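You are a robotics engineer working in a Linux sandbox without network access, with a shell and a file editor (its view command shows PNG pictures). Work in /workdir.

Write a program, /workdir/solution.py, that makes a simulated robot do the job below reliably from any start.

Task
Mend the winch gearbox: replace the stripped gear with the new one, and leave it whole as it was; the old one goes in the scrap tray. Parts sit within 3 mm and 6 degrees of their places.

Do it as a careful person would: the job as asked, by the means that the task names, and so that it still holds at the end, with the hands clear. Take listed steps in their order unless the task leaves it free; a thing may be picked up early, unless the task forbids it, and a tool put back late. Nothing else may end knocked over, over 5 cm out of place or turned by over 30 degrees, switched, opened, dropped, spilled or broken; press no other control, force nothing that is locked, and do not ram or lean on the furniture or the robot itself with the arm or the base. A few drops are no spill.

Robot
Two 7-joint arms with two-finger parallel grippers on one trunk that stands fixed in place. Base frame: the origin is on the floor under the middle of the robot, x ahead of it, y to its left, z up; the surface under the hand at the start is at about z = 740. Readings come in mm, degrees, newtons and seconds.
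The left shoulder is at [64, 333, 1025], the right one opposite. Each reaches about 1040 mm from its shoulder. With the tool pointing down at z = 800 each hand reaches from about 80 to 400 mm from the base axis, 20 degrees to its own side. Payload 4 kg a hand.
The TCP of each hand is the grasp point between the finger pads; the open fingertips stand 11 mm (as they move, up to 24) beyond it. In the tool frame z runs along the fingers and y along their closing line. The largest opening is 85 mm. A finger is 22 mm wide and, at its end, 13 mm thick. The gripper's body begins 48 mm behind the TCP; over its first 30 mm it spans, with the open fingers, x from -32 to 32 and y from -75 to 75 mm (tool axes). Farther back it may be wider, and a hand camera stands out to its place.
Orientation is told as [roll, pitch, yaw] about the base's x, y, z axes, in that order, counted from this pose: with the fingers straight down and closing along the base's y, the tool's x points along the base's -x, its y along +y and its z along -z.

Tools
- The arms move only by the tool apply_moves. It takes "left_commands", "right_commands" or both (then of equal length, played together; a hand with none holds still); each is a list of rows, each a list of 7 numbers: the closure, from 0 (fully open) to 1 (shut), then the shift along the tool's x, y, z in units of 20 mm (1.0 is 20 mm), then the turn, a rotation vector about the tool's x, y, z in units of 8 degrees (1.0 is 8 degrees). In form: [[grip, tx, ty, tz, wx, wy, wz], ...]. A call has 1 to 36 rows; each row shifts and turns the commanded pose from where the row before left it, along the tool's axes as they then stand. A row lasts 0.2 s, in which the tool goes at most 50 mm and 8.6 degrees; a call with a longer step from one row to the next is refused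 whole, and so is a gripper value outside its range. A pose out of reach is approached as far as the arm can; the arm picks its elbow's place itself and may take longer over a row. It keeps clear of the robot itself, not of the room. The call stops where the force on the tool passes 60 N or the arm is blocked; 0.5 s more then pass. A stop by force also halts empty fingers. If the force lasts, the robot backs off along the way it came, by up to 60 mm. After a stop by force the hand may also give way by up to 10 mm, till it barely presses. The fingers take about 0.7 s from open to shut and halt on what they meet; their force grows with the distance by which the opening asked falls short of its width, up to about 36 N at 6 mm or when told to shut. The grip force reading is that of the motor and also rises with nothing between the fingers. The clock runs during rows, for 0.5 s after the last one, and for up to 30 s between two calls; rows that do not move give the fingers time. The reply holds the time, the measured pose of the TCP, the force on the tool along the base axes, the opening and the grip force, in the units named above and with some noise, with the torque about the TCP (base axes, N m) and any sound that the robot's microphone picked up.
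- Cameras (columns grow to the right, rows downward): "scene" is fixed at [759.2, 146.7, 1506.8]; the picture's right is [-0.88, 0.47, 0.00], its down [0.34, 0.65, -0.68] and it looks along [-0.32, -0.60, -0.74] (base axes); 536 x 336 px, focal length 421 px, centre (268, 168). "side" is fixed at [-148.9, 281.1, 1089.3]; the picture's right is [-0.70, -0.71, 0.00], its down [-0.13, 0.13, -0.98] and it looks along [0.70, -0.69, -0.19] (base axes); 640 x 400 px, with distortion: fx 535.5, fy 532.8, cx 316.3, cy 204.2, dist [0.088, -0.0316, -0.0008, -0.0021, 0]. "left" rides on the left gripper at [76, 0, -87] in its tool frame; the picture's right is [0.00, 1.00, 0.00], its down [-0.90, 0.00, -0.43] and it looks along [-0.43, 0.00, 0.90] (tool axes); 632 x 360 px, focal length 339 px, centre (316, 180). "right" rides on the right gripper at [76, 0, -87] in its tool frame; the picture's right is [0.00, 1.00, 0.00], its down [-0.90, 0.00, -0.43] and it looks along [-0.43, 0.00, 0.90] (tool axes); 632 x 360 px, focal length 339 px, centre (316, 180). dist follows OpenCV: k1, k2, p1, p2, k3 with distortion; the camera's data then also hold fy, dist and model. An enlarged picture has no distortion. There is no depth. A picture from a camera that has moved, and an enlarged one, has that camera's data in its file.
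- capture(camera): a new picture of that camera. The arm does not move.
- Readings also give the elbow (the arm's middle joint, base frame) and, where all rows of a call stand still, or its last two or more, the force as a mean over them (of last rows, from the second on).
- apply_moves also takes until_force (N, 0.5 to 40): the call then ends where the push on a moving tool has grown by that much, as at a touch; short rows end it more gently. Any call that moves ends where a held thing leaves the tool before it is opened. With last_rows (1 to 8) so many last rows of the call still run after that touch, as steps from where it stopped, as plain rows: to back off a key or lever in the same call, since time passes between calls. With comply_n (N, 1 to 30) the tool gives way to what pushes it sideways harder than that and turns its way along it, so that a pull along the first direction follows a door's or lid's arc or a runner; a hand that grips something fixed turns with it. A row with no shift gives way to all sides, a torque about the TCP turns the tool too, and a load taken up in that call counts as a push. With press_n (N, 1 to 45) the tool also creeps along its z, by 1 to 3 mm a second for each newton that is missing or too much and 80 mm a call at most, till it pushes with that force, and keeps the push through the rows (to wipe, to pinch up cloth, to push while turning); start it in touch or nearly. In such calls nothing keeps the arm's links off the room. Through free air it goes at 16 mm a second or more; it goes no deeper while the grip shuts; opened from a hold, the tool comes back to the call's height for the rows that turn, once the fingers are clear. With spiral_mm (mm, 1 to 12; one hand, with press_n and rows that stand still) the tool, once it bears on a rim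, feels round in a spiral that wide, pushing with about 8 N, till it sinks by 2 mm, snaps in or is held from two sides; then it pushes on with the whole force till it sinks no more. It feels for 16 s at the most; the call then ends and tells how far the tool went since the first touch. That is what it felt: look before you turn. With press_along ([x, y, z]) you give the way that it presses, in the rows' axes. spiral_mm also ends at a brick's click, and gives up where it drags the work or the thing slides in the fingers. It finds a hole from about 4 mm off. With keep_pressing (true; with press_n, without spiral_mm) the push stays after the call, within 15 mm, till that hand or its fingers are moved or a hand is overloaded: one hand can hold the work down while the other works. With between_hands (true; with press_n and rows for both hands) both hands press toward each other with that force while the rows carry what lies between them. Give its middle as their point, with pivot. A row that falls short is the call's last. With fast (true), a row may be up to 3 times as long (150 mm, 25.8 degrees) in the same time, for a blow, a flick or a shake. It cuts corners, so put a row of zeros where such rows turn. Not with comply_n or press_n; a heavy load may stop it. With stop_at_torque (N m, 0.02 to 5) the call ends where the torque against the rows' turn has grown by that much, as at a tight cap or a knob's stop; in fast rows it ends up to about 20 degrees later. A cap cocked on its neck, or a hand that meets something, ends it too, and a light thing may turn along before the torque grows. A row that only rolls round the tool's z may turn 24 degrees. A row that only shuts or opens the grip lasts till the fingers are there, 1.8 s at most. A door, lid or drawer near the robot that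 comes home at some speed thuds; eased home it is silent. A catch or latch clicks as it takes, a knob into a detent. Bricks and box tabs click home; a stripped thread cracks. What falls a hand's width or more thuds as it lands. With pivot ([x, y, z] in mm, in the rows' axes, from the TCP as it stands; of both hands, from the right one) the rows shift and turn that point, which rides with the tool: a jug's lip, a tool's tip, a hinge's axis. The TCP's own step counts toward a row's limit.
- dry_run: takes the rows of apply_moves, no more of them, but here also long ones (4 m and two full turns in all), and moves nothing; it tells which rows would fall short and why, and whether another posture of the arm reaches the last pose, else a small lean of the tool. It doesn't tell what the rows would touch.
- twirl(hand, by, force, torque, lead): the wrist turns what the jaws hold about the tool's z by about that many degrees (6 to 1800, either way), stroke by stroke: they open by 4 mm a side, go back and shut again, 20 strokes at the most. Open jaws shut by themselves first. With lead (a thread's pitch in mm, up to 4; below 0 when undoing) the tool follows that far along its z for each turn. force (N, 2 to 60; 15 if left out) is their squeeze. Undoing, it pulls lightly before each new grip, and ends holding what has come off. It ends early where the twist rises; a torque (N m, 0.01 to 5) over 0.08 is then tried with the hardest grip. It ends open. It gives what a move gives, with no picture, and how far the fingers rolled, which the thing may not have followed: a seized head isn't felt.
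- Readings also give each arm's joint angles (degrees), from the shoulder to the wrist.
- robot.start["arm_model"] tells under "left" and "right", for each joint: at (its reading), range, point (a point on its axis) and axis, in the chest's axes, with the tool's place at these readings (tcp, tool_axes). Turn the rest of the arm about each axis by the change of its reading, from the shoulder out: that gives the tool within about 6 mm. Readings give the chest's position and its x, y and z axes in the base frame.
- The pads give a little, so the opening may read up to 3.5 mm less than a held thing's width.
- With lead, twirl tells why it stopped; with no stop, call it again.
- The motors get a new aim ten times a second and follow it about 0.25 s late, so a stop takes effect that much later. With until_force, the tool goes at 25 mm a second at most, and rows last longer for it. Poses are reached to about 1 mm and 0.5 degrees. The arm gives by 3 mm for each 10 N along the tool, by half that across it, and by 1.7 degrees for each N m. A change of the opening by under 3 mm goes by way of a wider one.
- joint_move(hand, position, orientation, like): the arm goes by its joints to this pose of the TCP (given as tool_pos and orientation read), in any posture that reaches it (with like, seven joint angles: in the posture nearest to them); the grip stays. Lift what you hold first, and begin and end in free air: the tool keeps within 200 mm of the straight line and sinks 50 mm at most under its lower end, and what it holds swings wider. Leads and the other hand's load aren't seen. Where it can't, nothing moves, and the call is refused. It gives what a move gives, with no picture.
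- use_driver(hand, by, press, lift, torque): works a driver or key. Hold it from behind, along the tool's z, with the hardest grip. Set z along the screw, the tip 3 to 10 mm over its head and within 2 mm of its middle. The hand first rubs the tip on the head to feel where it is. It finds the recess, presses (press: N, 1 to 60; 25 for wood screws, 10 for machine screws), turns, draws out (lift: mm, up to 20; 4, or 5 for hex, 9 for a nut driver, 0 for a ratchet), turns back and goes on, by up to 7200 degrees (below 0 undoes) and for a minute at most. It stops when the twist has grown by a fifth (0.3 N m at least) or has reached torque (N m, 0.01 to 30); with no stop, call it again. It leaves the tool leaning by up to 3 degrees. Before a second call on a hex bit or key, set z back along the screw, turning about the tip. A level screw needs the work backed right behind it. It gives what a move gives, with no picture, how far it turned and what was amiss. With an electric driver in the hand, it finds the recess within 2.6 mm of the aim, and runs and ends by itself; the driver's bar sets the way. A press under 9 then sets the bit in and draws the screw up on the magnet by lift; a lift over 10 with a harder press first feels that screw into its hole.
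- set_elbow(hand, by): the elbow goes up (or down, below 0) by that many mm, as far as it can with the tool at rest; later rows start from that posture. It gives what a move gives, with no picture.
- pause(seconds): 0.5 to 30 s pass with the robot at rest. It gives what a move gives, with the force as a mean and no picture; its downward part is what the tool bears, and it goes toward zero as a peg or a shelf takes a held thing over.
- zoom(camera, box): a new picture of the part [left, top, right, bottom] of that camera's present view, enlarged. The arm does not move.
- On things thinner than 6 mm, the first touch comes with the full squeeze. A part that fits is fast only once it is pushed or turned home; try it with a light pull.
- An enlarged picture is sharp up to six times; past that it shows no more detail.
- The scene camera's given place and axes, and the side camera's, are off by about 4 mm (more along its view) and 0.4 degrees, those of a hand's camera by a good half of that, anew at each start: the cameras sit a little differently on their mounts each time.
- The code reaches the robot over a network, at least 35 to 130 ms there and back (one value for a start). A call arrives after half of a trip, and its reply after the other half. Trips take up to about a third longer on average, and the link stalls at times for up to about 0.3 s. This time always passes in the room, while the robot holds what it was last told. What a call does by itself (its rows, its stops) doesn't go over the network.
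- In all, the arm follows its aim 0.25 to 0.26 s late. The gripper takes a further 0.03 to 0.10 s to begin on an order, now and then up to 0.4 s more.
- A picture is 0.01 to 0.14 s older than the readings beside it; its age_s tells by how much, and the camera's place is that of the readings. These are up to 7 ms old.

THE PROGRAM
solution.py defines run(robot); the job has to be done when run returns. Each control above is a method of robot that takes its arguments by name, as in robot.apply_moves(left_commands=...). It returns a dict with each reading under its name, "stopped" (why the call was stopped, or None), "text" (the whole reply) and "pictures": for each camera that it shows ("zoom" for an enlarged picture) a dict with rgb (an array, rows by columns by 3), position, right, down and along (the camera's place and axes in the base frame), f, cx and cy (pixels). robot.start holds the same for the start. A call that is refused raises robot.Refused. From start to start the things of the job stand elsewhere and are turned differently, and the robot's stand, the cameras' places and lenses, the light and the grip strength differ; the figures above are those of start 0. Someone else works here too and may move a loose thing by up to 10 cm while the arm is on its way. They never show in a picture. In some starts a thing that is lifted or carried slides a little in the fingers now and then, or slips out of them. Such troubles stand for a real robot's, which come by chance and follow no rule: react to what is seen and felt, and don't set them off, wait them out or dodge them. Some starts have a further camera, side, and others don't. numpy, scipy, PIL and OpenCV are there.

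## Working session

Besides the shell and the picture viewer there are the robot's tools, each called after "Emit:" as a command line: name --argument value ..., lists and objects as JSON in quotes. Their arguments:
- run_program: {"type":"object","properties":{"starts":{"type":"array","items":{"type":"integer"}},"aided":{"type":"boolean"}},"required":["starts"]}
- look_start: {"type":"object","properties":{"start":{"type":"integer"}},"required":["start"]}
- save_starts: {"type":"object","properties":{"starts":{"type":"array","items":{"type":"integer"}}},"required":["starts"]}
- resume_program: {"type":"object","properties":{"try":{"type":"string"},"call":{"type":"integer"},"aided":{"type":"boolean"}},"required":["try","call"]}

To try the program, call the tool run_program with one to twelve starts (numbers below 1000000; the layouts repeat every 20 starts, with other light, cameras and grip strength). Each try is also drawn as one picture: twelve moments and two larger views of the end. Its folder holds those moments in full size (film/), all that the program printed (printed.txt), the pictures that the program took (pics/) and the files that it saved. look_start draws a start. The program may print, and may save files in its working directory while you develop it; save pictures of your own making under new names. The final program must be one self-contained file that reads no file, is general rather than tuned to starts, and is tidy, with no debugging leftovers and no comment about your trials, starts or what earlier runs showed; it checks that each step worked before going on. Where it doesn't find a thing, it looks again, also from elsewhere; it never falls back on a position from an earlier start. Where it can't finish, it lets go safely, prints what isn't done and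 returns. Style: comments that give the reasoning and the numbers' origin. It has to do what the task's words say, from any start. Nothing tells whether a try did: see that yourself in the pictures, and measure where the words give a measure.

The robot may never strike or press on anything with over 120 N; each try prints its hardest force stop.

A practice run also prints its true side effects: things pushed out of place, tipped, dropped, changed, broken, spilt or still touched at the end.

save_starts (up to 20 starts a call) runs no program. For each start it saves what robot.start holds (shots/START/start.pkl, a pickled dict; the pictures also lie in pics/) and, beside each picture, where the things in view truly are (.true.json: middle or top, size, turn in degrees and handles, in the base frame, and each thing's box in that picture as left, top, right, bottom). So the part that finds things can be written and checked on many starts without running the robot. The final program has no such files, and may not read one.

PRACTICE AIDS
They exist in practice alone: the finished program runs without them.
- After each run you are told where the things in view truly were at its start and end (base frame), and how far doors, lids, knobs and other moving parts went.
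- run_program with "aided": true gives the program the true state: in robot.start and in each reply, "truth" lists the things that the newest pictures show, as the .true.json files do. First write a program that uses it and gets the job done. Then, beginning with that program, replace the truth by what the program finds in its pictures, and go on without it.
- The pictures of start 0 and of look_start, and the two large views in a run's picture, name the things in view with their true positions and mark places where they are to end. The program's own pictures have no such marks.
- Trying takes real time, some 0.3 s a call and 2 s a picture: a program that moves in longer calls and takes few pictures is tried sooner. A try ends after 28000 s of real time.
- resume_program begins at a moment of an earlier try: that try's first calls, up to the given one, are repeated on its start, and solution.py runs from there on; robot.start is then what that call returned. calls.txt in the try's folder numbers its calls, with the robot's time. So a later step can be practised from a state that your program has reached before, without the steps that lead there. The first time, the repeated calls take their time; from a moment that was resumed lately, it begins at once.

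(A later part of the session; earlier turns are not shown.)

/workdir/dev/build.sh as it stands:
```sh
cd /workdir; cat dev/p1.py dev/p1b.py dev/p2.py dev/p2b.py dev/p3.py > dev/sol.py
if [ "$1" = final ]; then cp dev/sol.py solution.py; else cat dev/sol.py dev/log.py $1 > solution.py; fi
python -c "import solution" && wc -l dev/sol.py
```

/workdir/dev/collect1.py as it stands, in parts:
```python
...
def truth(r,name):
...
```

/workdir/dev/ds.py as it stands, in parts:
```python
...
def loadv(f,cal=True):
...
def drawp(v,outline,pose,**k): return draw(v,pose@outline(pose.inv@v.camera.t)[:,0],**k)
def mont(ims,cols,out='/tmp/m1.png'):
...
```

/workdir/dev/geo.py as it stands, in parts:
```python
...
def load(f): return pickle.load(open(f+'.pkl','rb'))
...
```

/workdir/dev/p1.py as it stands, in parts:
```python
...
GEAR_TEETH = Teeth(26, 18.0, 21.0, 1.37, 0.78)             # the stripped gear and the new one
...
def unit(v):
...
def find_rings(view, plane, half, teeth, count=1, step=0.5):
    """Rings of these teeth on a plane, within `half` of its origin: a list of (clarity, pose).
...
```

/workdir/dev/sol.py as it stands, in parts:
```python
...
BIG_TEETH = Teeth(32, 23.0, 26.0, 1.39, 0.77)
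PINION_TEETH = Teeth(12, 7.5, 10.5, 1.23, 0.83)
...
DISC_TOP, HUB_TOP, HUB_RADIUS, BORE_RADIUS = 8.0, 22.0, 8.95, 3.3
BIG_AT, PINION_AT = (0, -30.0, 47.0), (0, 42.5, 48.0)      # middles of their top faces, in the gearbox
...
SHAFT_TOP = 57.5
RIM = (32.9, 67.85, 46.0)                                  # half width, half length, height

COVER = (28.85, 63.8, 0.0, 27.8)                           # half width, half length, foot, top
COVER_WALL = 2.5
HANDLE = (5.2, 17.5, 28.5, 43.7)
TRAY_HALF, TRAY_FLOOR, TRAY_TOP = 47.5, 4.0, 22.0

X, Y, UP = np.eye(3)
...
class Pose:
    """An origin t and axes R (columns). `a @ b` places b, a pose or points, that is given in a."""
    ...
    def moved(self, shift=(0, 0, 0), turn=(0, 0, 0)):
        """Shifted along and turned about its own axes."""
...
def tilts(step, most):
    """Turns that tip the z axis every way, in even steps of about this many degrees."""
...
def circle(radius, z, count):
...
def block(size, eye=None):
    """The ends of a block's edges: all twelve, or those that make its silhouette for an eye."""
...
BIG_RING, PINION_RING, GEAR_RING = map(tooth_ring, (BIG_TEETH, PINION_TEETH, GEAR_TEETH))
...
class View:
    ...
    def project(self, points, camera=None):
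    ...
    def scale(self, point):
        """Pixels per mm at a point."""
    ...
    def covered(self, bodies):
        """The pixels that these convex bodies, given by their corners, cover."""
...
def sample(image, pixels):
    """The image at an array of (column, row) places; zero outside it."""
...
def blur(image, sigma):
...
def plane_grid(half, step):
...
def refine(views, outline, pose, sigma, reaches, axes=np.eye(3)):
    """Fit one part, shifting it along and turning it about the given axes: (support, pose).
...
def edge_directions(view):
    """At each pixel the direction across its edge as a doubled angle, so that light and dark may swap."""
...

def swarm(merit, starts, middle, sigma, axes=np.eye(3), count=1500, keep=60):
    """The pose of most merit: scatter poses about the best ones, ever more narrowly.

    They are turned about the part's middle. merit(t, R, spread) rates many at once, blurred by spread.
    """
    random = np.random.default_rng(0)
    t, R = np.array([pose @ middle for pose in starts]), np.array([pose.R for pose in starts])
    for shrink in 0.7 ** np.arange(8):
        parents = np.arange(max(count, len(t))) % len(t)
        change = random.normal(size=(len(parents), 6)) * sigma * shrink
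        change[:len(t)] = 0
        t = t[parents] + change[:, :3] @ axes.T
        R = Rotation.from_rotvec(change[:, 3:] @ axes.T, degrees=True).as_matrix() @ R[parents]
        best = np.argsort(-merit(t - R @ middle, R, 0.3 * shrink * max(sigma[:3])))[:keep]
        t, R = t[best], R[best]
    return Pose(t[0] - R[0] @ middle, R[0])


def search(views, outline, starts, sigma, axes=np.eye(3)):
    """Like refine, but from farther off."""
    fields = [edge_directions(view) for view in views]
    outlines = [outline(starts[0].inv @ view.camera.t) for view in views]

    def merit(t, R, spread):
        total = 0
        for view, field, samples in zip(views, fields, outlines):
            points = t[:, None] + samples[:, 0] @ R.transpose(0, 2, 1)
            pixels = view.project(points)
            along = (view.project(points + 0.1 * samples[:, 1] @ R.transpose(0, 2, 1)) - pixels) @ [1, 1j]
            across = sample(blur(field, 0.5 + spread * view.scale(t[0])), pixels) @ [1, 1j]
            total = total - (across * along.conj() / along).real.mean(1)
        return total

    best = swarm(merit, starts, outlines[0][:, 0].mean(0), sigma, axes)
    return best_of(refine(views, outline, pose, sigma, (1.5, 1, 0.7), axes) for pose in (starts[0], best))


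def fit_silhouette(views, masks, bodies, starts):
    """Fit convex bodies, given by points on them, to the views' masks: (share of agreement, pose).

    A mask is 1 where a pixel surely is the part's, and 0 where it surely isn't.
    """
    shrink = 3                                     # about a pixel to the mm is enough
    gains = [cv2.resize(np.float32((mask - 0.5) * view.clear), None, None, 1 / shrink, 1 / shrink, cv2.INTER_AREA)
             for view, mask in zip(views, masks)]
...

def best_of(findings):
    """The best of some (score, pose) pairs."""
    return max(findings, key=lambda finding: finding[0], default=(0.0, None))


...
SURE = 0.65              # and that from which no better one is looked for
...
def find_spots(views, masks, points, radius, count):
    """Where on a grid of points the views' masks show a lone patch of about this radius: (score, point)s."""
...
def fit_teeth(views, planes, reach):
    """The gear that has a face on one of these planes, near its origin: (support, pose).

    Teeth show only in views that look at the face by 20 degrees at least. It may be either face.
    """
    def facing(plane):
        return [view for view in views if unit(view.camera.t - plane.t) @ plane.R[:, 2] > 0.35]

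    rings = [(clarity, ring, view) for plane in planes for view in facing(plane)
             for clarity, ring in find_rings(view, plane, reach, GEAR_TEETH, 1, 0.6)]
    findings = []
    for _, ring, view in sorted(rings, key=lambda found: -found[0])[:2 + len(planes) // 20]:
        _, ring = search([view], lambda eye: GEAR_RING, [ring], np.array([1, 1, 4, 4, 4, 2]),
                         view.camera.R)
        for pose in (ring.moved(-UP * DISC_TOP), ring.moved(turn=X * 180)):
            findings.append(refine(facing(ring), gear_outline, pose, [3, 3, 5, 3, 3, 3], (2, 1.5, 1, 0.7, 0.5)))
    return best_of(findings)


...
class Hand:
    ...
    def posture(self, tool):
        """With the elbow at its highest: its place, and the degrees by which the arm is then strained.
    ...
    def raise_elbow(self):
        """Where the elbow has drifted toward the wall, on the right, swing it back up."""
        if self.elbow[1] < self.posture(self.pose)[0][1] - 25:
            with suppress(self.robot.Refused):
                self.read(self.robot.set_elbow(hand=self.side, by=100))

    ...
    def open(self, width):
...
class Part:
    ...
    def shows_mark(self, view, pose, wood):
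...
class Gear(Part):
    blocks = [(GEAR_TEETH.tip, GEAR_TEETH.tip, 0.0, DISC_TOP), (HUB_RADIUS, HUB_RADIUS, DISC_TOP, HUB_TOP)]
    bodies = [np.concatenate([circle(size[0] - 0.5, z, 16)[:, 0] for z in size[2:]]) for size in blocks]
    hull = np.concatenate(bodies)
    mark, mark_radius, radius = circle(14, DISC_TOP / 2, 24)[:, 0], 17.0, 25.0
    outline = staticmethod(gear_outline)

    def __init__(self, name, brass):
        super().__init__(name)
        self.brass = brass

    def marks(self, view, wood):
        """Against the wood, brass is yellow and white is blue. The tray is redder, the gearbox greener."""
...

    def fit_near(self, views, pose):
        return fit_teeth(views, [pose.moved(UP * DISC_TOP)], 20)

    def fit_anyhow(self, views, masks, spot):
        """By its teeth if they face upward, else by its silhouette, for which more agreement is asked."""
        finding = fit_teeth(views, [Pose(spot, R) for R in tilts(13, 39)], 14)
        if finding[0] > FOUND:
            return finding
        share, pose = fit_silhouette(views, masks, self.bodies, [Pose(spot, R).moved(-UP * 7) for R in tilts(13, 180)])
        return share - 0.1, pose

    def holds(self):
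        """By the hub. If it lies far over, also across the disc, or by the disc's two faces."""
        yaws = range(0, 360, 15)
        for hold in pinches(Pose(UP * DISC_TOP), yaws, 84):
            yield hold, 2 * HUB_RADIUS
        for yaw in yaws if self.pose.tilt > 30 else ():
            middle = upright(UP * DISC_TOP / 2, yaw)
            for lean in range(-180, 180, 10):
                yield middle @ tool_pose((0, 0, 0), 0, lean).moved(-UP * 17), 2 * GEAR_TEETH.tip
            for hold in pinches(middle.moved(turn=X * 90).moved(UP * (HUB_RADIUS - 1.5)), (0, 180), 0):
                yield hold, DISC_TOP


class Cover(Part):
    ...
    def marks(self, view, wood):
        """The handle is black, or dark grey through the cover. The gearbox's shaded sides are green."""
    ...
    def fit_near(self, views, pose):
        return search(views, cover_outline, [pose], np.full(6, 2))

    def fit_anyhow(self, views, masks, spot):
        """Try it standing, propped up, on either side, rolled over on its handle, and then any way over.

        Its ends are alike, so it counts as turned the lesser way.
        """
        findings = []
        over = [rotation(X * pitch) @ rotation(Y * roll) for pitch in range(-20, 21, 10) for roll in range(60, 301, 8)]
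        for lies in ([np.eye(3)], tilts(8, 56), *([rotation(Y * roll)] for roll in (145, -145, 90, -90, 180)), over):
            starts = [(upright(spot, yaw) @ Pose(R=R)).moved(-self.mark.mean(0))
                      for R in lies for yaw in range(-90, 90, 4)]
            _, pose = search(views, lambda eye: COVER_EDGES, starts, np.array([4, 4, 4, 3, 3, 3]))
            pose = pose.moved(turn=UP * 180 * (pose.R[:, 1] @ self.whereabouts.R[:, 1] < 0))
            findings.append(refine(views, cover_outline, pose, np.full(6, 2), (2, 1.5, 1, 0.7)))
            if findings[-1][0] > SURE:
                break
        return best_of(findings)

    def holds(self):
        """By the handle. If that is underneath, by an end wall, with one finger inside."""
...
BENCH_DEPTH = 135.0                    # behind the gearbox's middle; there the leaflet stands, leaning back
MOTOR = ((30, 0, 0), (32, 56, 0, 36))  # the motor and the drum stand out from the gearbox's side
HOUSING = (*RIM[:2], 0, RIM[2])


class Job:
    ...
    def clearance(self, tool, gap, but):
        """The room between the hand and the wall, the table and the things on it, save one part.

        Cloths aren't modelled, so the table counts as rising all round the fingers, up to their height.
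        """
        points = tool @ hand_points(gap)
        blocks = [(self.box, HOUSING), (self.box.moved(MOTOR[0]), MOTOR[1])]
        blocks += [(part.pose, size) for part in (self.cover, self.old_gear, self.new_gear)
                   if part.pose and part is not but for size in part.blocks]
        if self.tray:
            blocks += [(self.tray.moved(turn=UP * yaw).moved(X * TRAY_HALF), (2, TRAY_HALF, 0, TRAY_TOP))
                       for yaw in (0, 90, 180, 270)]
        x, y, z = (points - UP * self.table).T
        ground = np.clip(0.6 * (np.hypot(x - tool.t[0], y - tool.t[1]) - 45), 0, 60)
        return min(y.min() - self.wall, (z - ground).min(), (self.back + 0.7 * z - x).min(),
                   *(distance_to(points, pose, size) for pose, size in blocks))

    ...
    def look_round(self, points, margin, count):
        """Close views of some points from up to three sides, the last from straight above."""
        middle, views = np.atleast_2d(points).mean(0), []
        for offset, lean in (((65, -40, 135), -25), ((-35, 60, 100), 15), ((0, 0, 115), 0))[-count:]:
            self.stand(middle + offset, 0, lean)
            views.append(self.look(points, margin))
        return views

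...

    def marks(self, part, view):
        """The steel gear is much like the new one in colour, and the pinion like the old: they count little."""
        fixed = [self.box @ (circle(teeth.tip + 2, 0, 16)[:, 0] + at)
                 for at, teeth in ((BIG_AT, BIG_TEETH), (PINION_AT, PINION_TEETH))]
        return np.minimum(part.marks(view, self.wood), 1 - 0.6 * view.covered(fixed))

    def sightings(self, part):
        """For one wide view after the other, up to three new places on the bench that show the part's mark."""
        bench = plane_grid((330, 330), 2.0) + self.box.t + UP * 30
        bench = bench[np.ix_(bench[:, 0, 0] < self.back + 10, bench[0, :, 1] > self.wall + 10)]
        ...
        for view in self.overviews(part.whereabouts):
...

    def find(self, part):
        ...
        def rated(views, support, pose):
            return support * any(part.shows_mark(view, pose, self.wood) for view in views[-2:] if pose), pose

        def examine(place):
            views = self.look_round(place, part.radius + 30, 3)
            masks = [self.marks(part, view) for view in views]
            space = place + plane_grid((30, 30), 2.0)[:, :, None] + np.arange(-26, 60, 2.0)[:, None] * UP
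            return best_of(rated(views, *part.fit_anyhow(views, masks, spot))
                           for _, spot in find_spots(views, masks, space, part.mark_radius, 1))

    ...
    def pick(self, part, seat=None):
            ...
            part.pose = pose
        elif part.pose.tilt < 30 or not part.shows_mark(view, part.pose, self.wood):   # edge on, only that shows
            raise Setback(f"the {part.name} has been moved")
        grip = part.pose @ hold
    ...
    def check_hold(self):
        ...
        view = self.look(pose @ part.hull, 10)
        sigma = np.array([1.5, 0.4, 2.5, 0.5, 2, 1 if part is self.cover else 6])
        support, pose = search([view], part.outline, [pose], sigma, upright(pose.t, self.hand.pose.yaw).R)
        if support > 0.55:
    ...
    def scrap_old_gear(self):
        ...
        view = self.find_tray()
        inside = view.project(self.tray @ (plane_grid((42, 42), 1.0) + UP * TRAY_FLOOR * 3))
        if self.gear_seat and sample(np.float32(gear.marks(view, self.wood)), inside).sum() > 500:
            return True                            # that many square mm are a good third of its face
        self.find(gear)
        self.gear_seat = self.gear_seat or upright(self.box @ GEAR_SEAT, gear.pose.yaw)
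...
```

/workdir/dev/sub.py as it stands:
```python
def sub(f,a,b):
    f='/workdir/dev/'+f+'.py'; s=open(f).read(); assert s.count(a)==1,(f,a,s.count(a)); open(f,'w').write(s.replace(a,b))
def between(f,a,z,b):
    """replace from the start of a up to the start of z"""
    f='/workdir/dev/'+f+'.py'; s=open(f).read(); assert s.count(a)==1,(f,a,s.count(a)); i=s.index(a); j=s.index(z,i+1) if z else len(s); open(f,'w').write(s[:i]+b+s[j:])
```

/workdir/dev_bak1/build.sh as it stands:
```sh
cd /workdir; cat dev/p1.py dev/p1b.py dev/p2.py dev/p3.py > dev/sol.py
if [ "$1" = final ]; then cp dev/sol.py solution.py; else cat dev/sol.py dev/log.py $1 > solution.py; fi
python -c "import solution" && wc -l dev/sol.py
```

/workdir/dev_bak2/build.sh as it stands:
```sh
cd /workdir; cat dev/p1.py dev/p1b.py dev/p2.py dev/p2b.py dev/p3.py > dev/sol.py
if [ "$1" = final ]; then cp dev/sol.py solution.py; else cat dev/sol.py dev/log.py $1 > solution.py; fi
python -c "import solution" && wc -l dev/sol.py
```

View /tmp/m1.png

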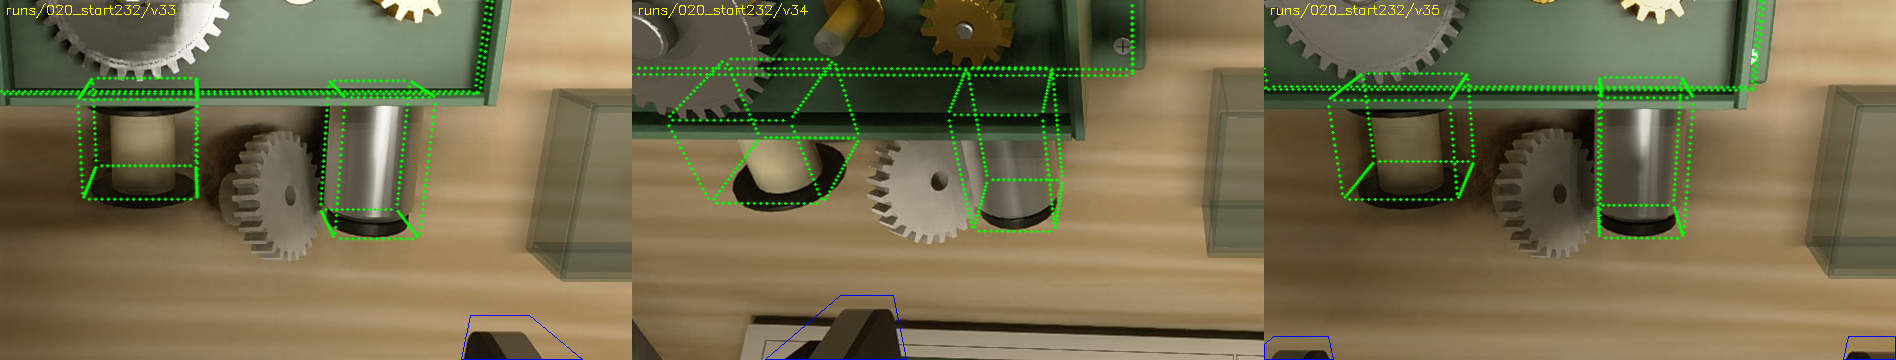

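```bash
cd /workdir/dev; python - <<'E'
from sub import *
between('p1','def swarm(merit','def best_of(','''def search(views, outline, starts, sigma, axes=np.eye(3)):
    """Like refine, but from farther off: scatter poses about the best ones, ever more narrowly."""
    fields = [edge_directions(view) for view in views]
    outlines = [outline(starts[0].inv @ view.camera.t) for view in views]
    middle, random = outlines[0][:, 0].mean(0), np.random.default_rng(0)
    t, R = np.array([pose @ middle for pose in starts]), np.array([pose.R for pose in starts])
    for spread in 0.7 ** np.arange(8)[:, None] * sigma:
        parents = np.arange(max(1500, len(t))) % len(t)
        change = random.normal(size=(len(parents), 6)) * spread
        change[:len(t)] = 0
        t = t[parents] + change[:, :3] @ axes.T
        R = Rotation.from_rotvec(change[:, 3:] @ axes.T, degrees=True).as_matrix() @ R[parents]
        mismatch = 0
        for view, field, samples in zip(views, fields, outlines):
            points = t[:, None] + (samples[:, 0] - middle) @ R.transpose(0, 2, 1)
            pixels = view.project(points)
            along = (view.project(points + 0.1 * samples[:, 1] @ R.transpose(0, 2, 1)) - pixels) @ [1, 1j]
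            across = sample(blur(field, 0.5 + 0.3 * spread[0] * view.scale(t[0])), pixels) @ [1, 1j]
            mismatch = mismatch + (across * along.conj() / along).real.mean(1)
        best = np.argsort(mismatch)[:60]
        t, R = t[best], R[best]
    poses = starts[0], Pose(t[0], R[0]).moved(-middle)
    return best_of(refine(views, outline, pose, sigma, (1.5, 1, 0.7), axes) for pose in poses)


''')
sub('p1b','''        _, ring = search([view], lambda eye: GEAR_RING, [ring], np.array([1, 1, 4, 4, 4, 2]),
                         view.camera.R)
        for pose in (ring.moved(-UP * DISC_TOP), ring.moved(turn=X * 180)):
            findings.append(refine(facing(ring), gear_outline, pose, [3, 3, 5, 3, 3, 3], (2, 1.5, 1, 0.7, 0.5)))
''','''        _, ring = search([view], lambda eye: GEAR_RING, [ring], [1, 1, 4, 4, 4, 2], view.camera.R)
        for pose in (ring.moved(-UP * DISC_TOP), ring.moved(turn=X * 180)):
            findings.append(refine(facing(ring) or views, gear_outline, pose, [3] * 6, (2, 1.5, 1, 0.7, 0.5)))
''')
sub('p1','''RIM = (32.9, 67.85, 46.0)                                  # half width, half length, height
''','''RIM = (32.9, 67.85, 46.0)                                  # half width, half length, height
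MOTOR_AT, DRUM_AT = (55, 41.5, 0), (50, -30, 0)            # these two stand out from the gearbox's side
''')
sub('p1','''COVER = (28.85, 63.8, 0.0, 27.8)                           # half width, half length, foot, top
COVER_WALL = 2.5
HANDLE = (5.2, 17.5, 28.5, 43.7)
''','''HOUSING = (*RIM[:2], 0, RIM[2])                            # blocks: half width, half length, foot, top
MOTOR, DRUM = (22, 13, 8, 34), (18, 17, 3, 37)
COVER, HANDLE = (28.85, 63.8, 0.0, 27.8), (5.2, 17.5, 28.5, 43.7)
COVER_WALL = 2.5
''')
sub('p3','''MOTOR = ((30, 0, 0), (32, 56, 0, 36))  # the motor and the drum stand out from the gearbox's side
HOUSING = (*RIM[:2], 0, RIM[2])
''','')
sub('p3','(self.box.moved(MOTOR[0]), MOTOR[1])]','(self.box.moved(MOTOR_AT), MOTOR), (self.box.moved(DRUM_AT), DRUM)]')
between('p3','    def marks(self, part, view):','    def sightings','''    def marks(self, part, view):
        """The steel gear and the motor are coloured like the new gear, the pinion like the old: they count little."""
        fixed = [circle(BIG_TEETH.tip + 2, 0, 16)[:, 0] + BIG_AT, circle(PINION_TEETH.tip + 2, 0, 16)[:, 0] + PINION_AT,
                 block(MOTOR).reshape(-1, 3) + MOTOR_AT]
        return part.marks(view, self.wood) * (1 - 0.7 * view.covered([self.box @ body for body in fixed]))

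''')
between('p2b','    def fit_near(self, views, pose):\n        return fit_teeth','    def holds(self):\n        """By the hub','''    def fit_near(self, views, pose):
        return fit_teeth(views, [pose.moved(UP * DISC_TOP)], 20)

    def fit_anyhow(self, views, spot):
        flat = fit_teeth(views, [Pose(spot)], 20)
        return flat if flat[0] > SURE else fit_teeth(views, [Pose(spot, R) for R in tilts(12, 108)], 20)

''')
sub('p2b','''    bodies = [np.concatenate([circle(size[0] - 0.5, z, 16)[:, 0] for z in size[2:]]) for size in blocks]
    hull = np.concatenate(bodies)
''','''    hull = np.concatenate([circle(size[0], z, 16)[:, 0] for size in blocks for z in size[2:]])
''')
sub('p2b','def fit_anyhow(self, views, masks, spot):','def fit_anyhow(self, views, spot):')
sub('p2b','starts, np.array([4, 4, 4, 3, 3, 3]))','starts, [4, 4, 4, 3, 3, 3])')
sub('p2b','search(views, cover_outline, [pose], np.full(6, 2))','search(views, cover_outline, [pose], [2] * 6)')
sub('p2b','pose, np.full(6, 2), (2, 1.5, 1, 0.7))','pose, [2] * 6, (2, 1.5, 1, 0.7))')
sub('p3','part.fit_anyhow(views, masks, spot)','part.fit_anyhow(views, spot)')
sub('p3','for view in views[-2:] if pose)','for view in views if pose)')
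sub('p3','self.look_round(place, part.radius + 30, 3)','self.look_round(place, part.radius + 30, 4)')
sub('p3','''        """Close views of some points from up to three sides, the last from straight above."""
        middle, views = np.atleast_2d(points).mean(0), []
        for offset, lean in (((65, -40, 135), -25), ((-35, 60, 100), 15), ((0, 0, 115), 0))[-count:]:
''','''        """Close views of some points from up to four sides, the last from straight above."""
        middle, views = np.atleast_2d(points).mean(0), []
        stands = ((0, -110, 90), 0), ((65, 20, 135), -25), ((-35, 75, 100), 15), ((0, 0, 115), 0)
        for offset, lean in stands[-count:]:
''')
sub('p3','''        elif part.pose.tilt < 30 or not part.shows_mark(view, part.pose, self.wood):   # edge on, only that shows
''','''        elif part.pose.tilt < 30:                  # one that lies far over may show too little from here
''')
sub('p3','''        sigma = np.array([1.5, 0.4, 2.5, 0.5, 2, 1 if part is self.cover else 6])
''','''        sigma = [1.5, 0.4, 2.5, 0.5, 2, 1 if part is self.cover else 6]
''')
sub('p3','''        inside = view.project(self.tray @ (plane_grid((42, 42), 1.0) + UP * TRAY_FLOOR * 3))
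        if self.gear_seat and sample(np.float32(gear.marks(view, self.wood)), inside).sum() > 500:
            return True                            # that many square mm are a good third of its face
''','''        grid = plane_grid((60, 60), 1.0)
        brass = sample(np.float32(self.marks(gear, view)), view.project(self.tray @ (grid + UP * TRAY_TOP / 2)))
        inside = brass[np.abs(grid).max(-1) < TRAY_HALF].sum()
        if self.gear_seat and inside > max(250, 0.8 * brass.sum()):      # edge on, it shows about 500 square mm
            return True
''')
sub('p2','''        if self.elbow[1] < self.posture(self.pose)[0][1] - 25:''','''        if not -25 < self.elbow[1] - self.posture(self.pose)[0][1] < 110:''')
sub('p2','''        """Where the elbow has drifted toward the wall, on the right, swing it back up."""''','''        """Swing the elbow back up where it has drifted far, or at all toward the wall on the right."""''')
E
cd ..; bash dev/build.sh; cat > dev/t_c.py <<'E'
from ds import *
import sol,types
np.set_printoptions(precision=1,suppress=True,linewidth=200)
ims=[]
for a in sys.argv[1:]:
    d,n,br=a.split(':')[:3]; n=int(n); k=int((a+':3').split(':')[3])
    views=[loadv(f'runs/{d}/v{n+i:02d}') for i in range(k)]
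    tr=views[-1].truth['stripped gear' if br=='b' else 'new gear']; c=np.array(tr['centre'])
    g=Gear('g',br=='b'); P=pickle.load(open(views[0].name+'.pkl','rb')); j=types.SimpleNamespace(box=Pose(*P['box']),wood=P['wood'])
    masks=[Job.marks(j,g,v) for v in views]; place=views[-1].tool.t-UP*115
    space = plane_grid((30, 30), 2.0)[:, :, None] + np.arange(-26, 60, 2.0)[:, None] * UP + place
    spot=find_spots(views,masks,space,17,1)[0][1]
    t0=time.time(); s,p=g.fit_anyhow(views,spot)
    print(a,tr['tilt'],'spot',spot-c,'%.2f'%s,p@(UP*11)-c,'%.0f'%p.tilt,[g.shows_mark(v,p,j.wood) for v in views],'%.1fs'%(time.time()-t0),flush=True)
    ims.append(np.hstack([drawp(v,gear_outline,p,sc=1)[60:300,196:436] for v in views[-3:]]))
mont(ims,2)
E
OMP_NUM_THREADS=1 python dev/t_c.py 020_start230:50:w 020_start230:77:w 020_start232:33:w 020_start307:32:w 020_start222:32:b 020_start222:47:b 017_start221:21:b 017_start223:34:b 017_start230:45:w 017_start232:32:w 020_start307:38:w 020_start232:36:w | sed 's/np.True_/T/g;s/np.False_/F/g'
```

```text
1241 dev/sol.py
020_start230:50:w 124 spot [2.1 3.2 5.5] 0.66 [ 0.4  0.2 -2.7] 125 [T, T, T] 26.1s
020_start230:77:w 124 spot [ 1.5 -2.6  3.6] 0.65 [-0.  -0.5 -0.5] 124 [T, T, T] 23.4s
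020_start232:33:w 125 spot [-4.5  6.3 12.1] 0.74 [-0.3 -0.2  0.5] 125 [T, T, F] 24.0s
020_start307:32:w 127 spot [-1.8  0.   6.5] 0.75 [ 0.   0.4 -0.3] 127 [T, T, T] 23.7s
020_start222:32:b 110 spot [-3.2  5.8 -3.6] 0.69 [-0.5  0.3 -0.2] 110 [T, T, T] 25.0s
020_start222:47:b 90 spot [0.2 1.5 4.9] 0.42 [-5.  -8.3 16.2] 92 [T, T, F] 23.9s
017_start221:21:b 127 spot [ 3.2 -2.6 -1. ] 0.71 [ 0.2 -0.  -0.5] 127 [T, T, T] 23.9s
017_start223:34:b 125 spot [-3.7 -0.5  8. ] 0.58 [0.1 0.1 0.3] 125 [T, T, T] 26.1s
017_start230:45:w 90 spot [-0.2  3.   2.2] 0.27 [ 12.   -5.  -19.3] 91 [T, T, T] 23.1s
017_start232:32:w 0 spot [ 3.8  4.  -6.7] 0.89 [-0.  -0.3 -0.3] 0 [T, T, T] 2.4s
020_start307:38:w 127 spot [109.1  85.6  20.1] 0.14 [102.6  74.5   5.8] 132 [T, F, T] 25.3s
020_start232:36:w 125 spot [-39.2  -8.2  66.3] 0.16 [-61.2  -9.6  57.2] 144 [F, F, F] 24.6s
```

View /tmp/m1.png

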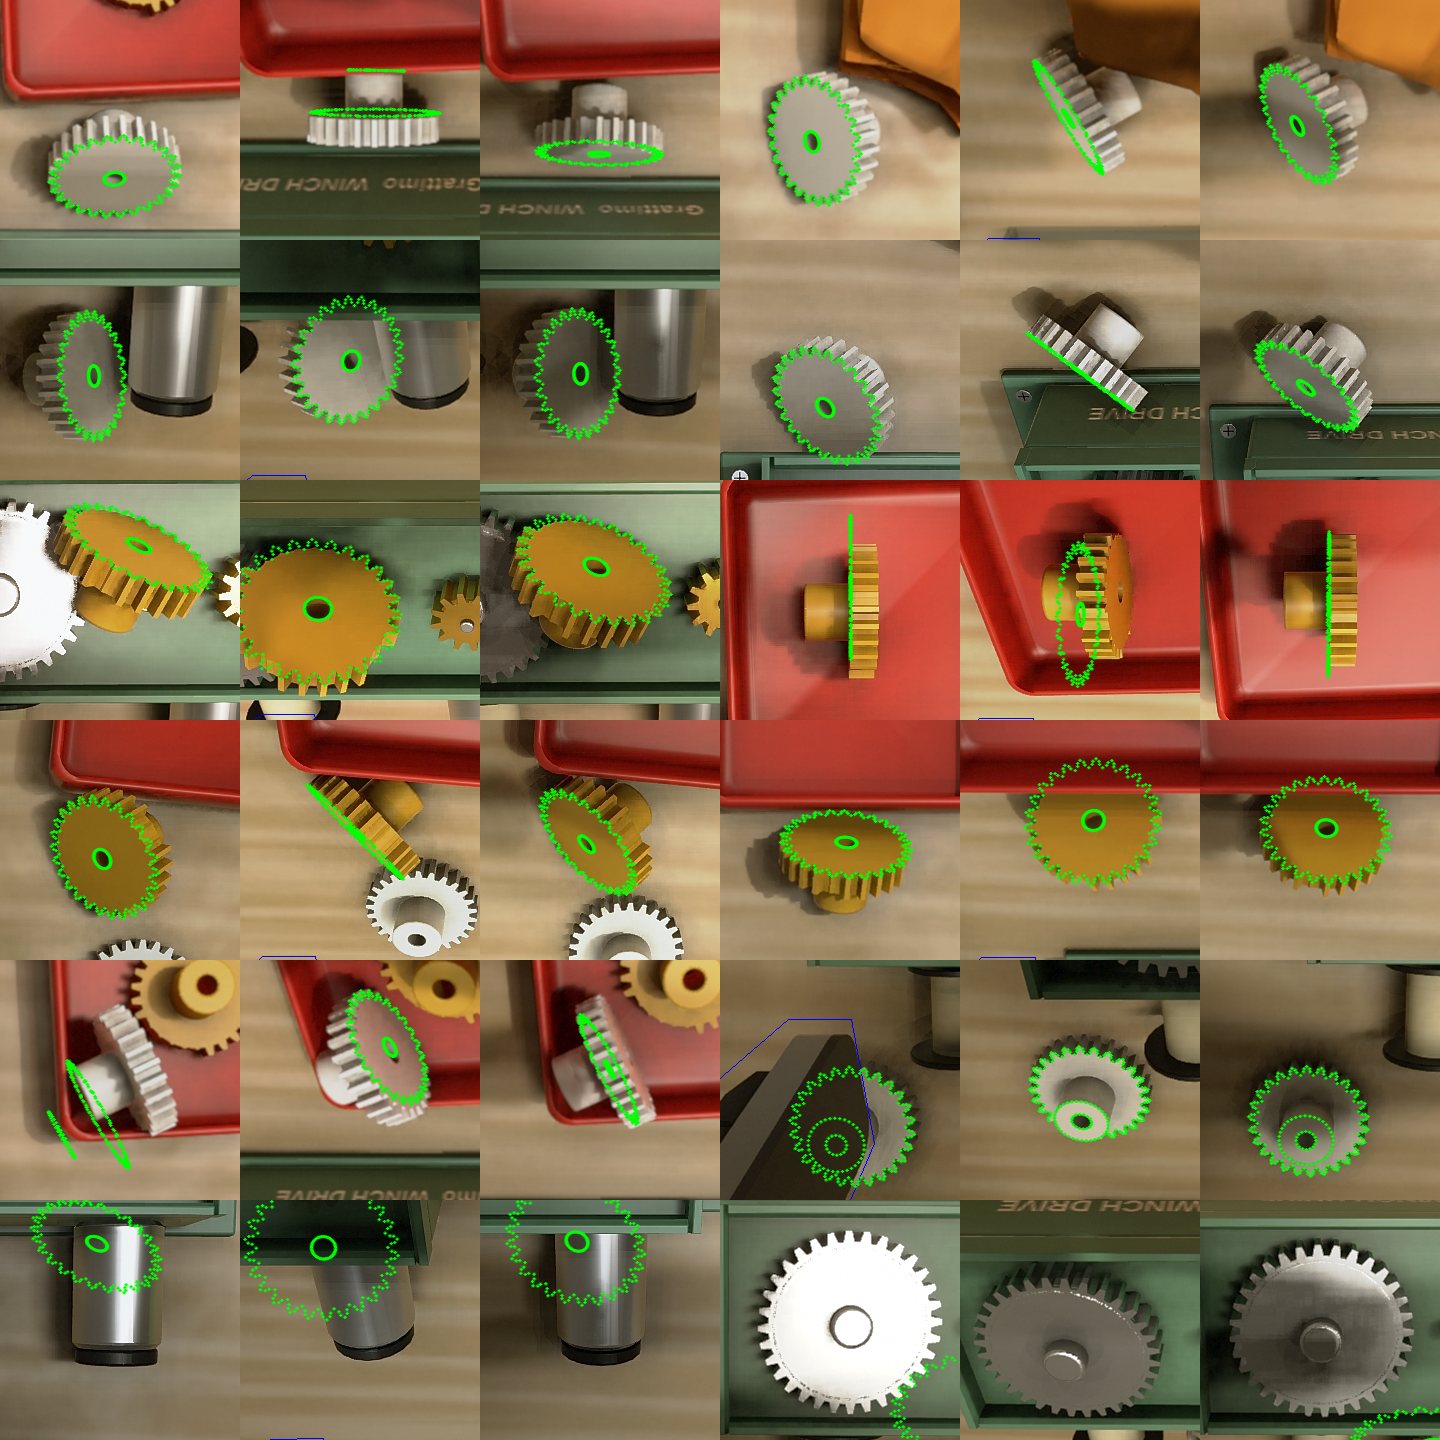

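```bash
cd /workdir/dev; python - <<'E'
from sub import *
between('p1b','def fit_teeth(',None,'''def fit_teeth(views, planes, reach):
    """The gear that has one face or the other on one of these planes, near its origin: (support, pose)."""
    def faces(view, plane):
        return unit(view.camera.t - plane.t) @ plane.R[:, 2] > 0.3       # more aslant, the teeth run together

    findings = []
    for view in views:
        rings = [ring for plane in planes if faces(view, plane)
                 for ring in find_rings(view, plane, reach, GEAR_TEETH, 1, 0.6)]
        for _, ring in sorted(rings, key=lambda found: -found[0])[:4]:
            support, ring = search([view], lambda eye: GEAR_RING, [ring], [1, 1, 4, 4, 4, 2], view.camera.R)
            if support > 0.3 and faces(view, ring):
                facing = [other for other in views if faces(other, ring)]
                findings += [refine(facing, gear_outline, pose, [3] * 6, (2, 1.5, 1, 0.7, 0.5))
                             for pose in (ring.moved(-UP * DISC_TOP), ring.moved(turn=X * 180))]
    return best_of(findings)
''')
E
cd ..; bash dev/build.sh; sed -i 's/; s,p=g.fit_anyhow(views,spot)$/; s,p=g.fit_anyhow(views,spot); p=p or Pose(spot)/' dev/t_c.py; OMP_NUM_THREADS=1 python dev/t_c.py 020_start230:50:w  020_start232:33:w 020_start222:47:b 017_start223:34:b 017_start230:45:w 017_start232:32:w 020_start307:38:w | sed 's/np.True_/T/g;s/np.False_/F/g'
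```

```text
1241 dev/sol.py
020_start230:50:w 124 spot [2.1 3.2 5.5] 0.66 [ 0.4  0.2 -2.7] 125 [T, T, T] 20.9s
020_start232:33:w 125 spot [-4.5  6.3 12.1] 0.74 [-0.3 -0.2  0.5] 125 [T, T, F] 26.1s
020_start222:47:b 90 spot [0.2 1.5 4.9] 0.00 [ 0.2  1.5 15.9] 0 [T, T, F] 22.2s
017_start223:34:b 125 spot [-3.7 -0.5  8. ] 0.58 [0.1 0.1 0.3] 125 [T, T, T] 26.2s
017_start230:45:w 90 spot [-0.2  3.   2.2] 0.27 [ 12.   -5.  -19.3] 91 [T, T, T] 22.4s
017_start232:32:w 0 spot [ 3.8  4.  -6.7] 0.89 [-0.  -0.3 -0.3] 0 [T, T, T] 3.4s
020_start307:38:w 127 spot [109.1  85.6  20.1] 0.00 [109.1  85.6  31.1] 0 [T, T, T] 21.6s
```

```bash
cd /workdir; ls; ls dev; cat dev/build.sh; wc -l dev/p*.py; ls runs | tail -30
```

```text
dev
dev_bak1
dev_bak2
pics
runs
shots
solution.py
start0
base.py
build.sh
bundle.py
collect1.py
collect2.py
core.py
ds.py
ev.sh
ev2.sh
exp3.py
geo.py
hook.py
log.py
mont.py
mounts.pkl
p1.py
p1b.py
p2.py
p2b.py
p3.py
show.py
sm.sh
sol.py
sub.py
t_a.py
t_b.py
t_c.py
t_cal.py
t_col.py
t_cov.py
t_d.py
t_fit.py
t_fit2.py
t_map.py
t_mask.py
t_near.py
t_park.py
t_search.py
t_sil.py
cd /workdir; cat dev/p1.py dev/p1b.py dev/p2.py dev/p2b.py dev/p3.py > dev/sol.py
if [ "$1" = final ]; then cp dev/sol.py solution.py; else cat dev/sol.py dev/log.py $1 > solution.py; fi
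python -c "import solution" && wc -l dev/sol.py
  405 dev/p1.py
  107 dev/p1b.py
  156 dev/p2.py
  120 dev/p2b.py
  453 dev/p3.py
 1241 total
017_start230
017_start232
018_start221
018_start222
018_start223
018_start224
018_start225
018_start227
018_start230
018_start232
019_start301
019_start302
019_start303
019_start304
019_start305
019_start306
019_start307
019_start308
019_start309
019_start310
019_start311
019_start312
020_start221
020_start222
020_start224
020_start225
020_start227
020_start230
020_start232
020_start307
```

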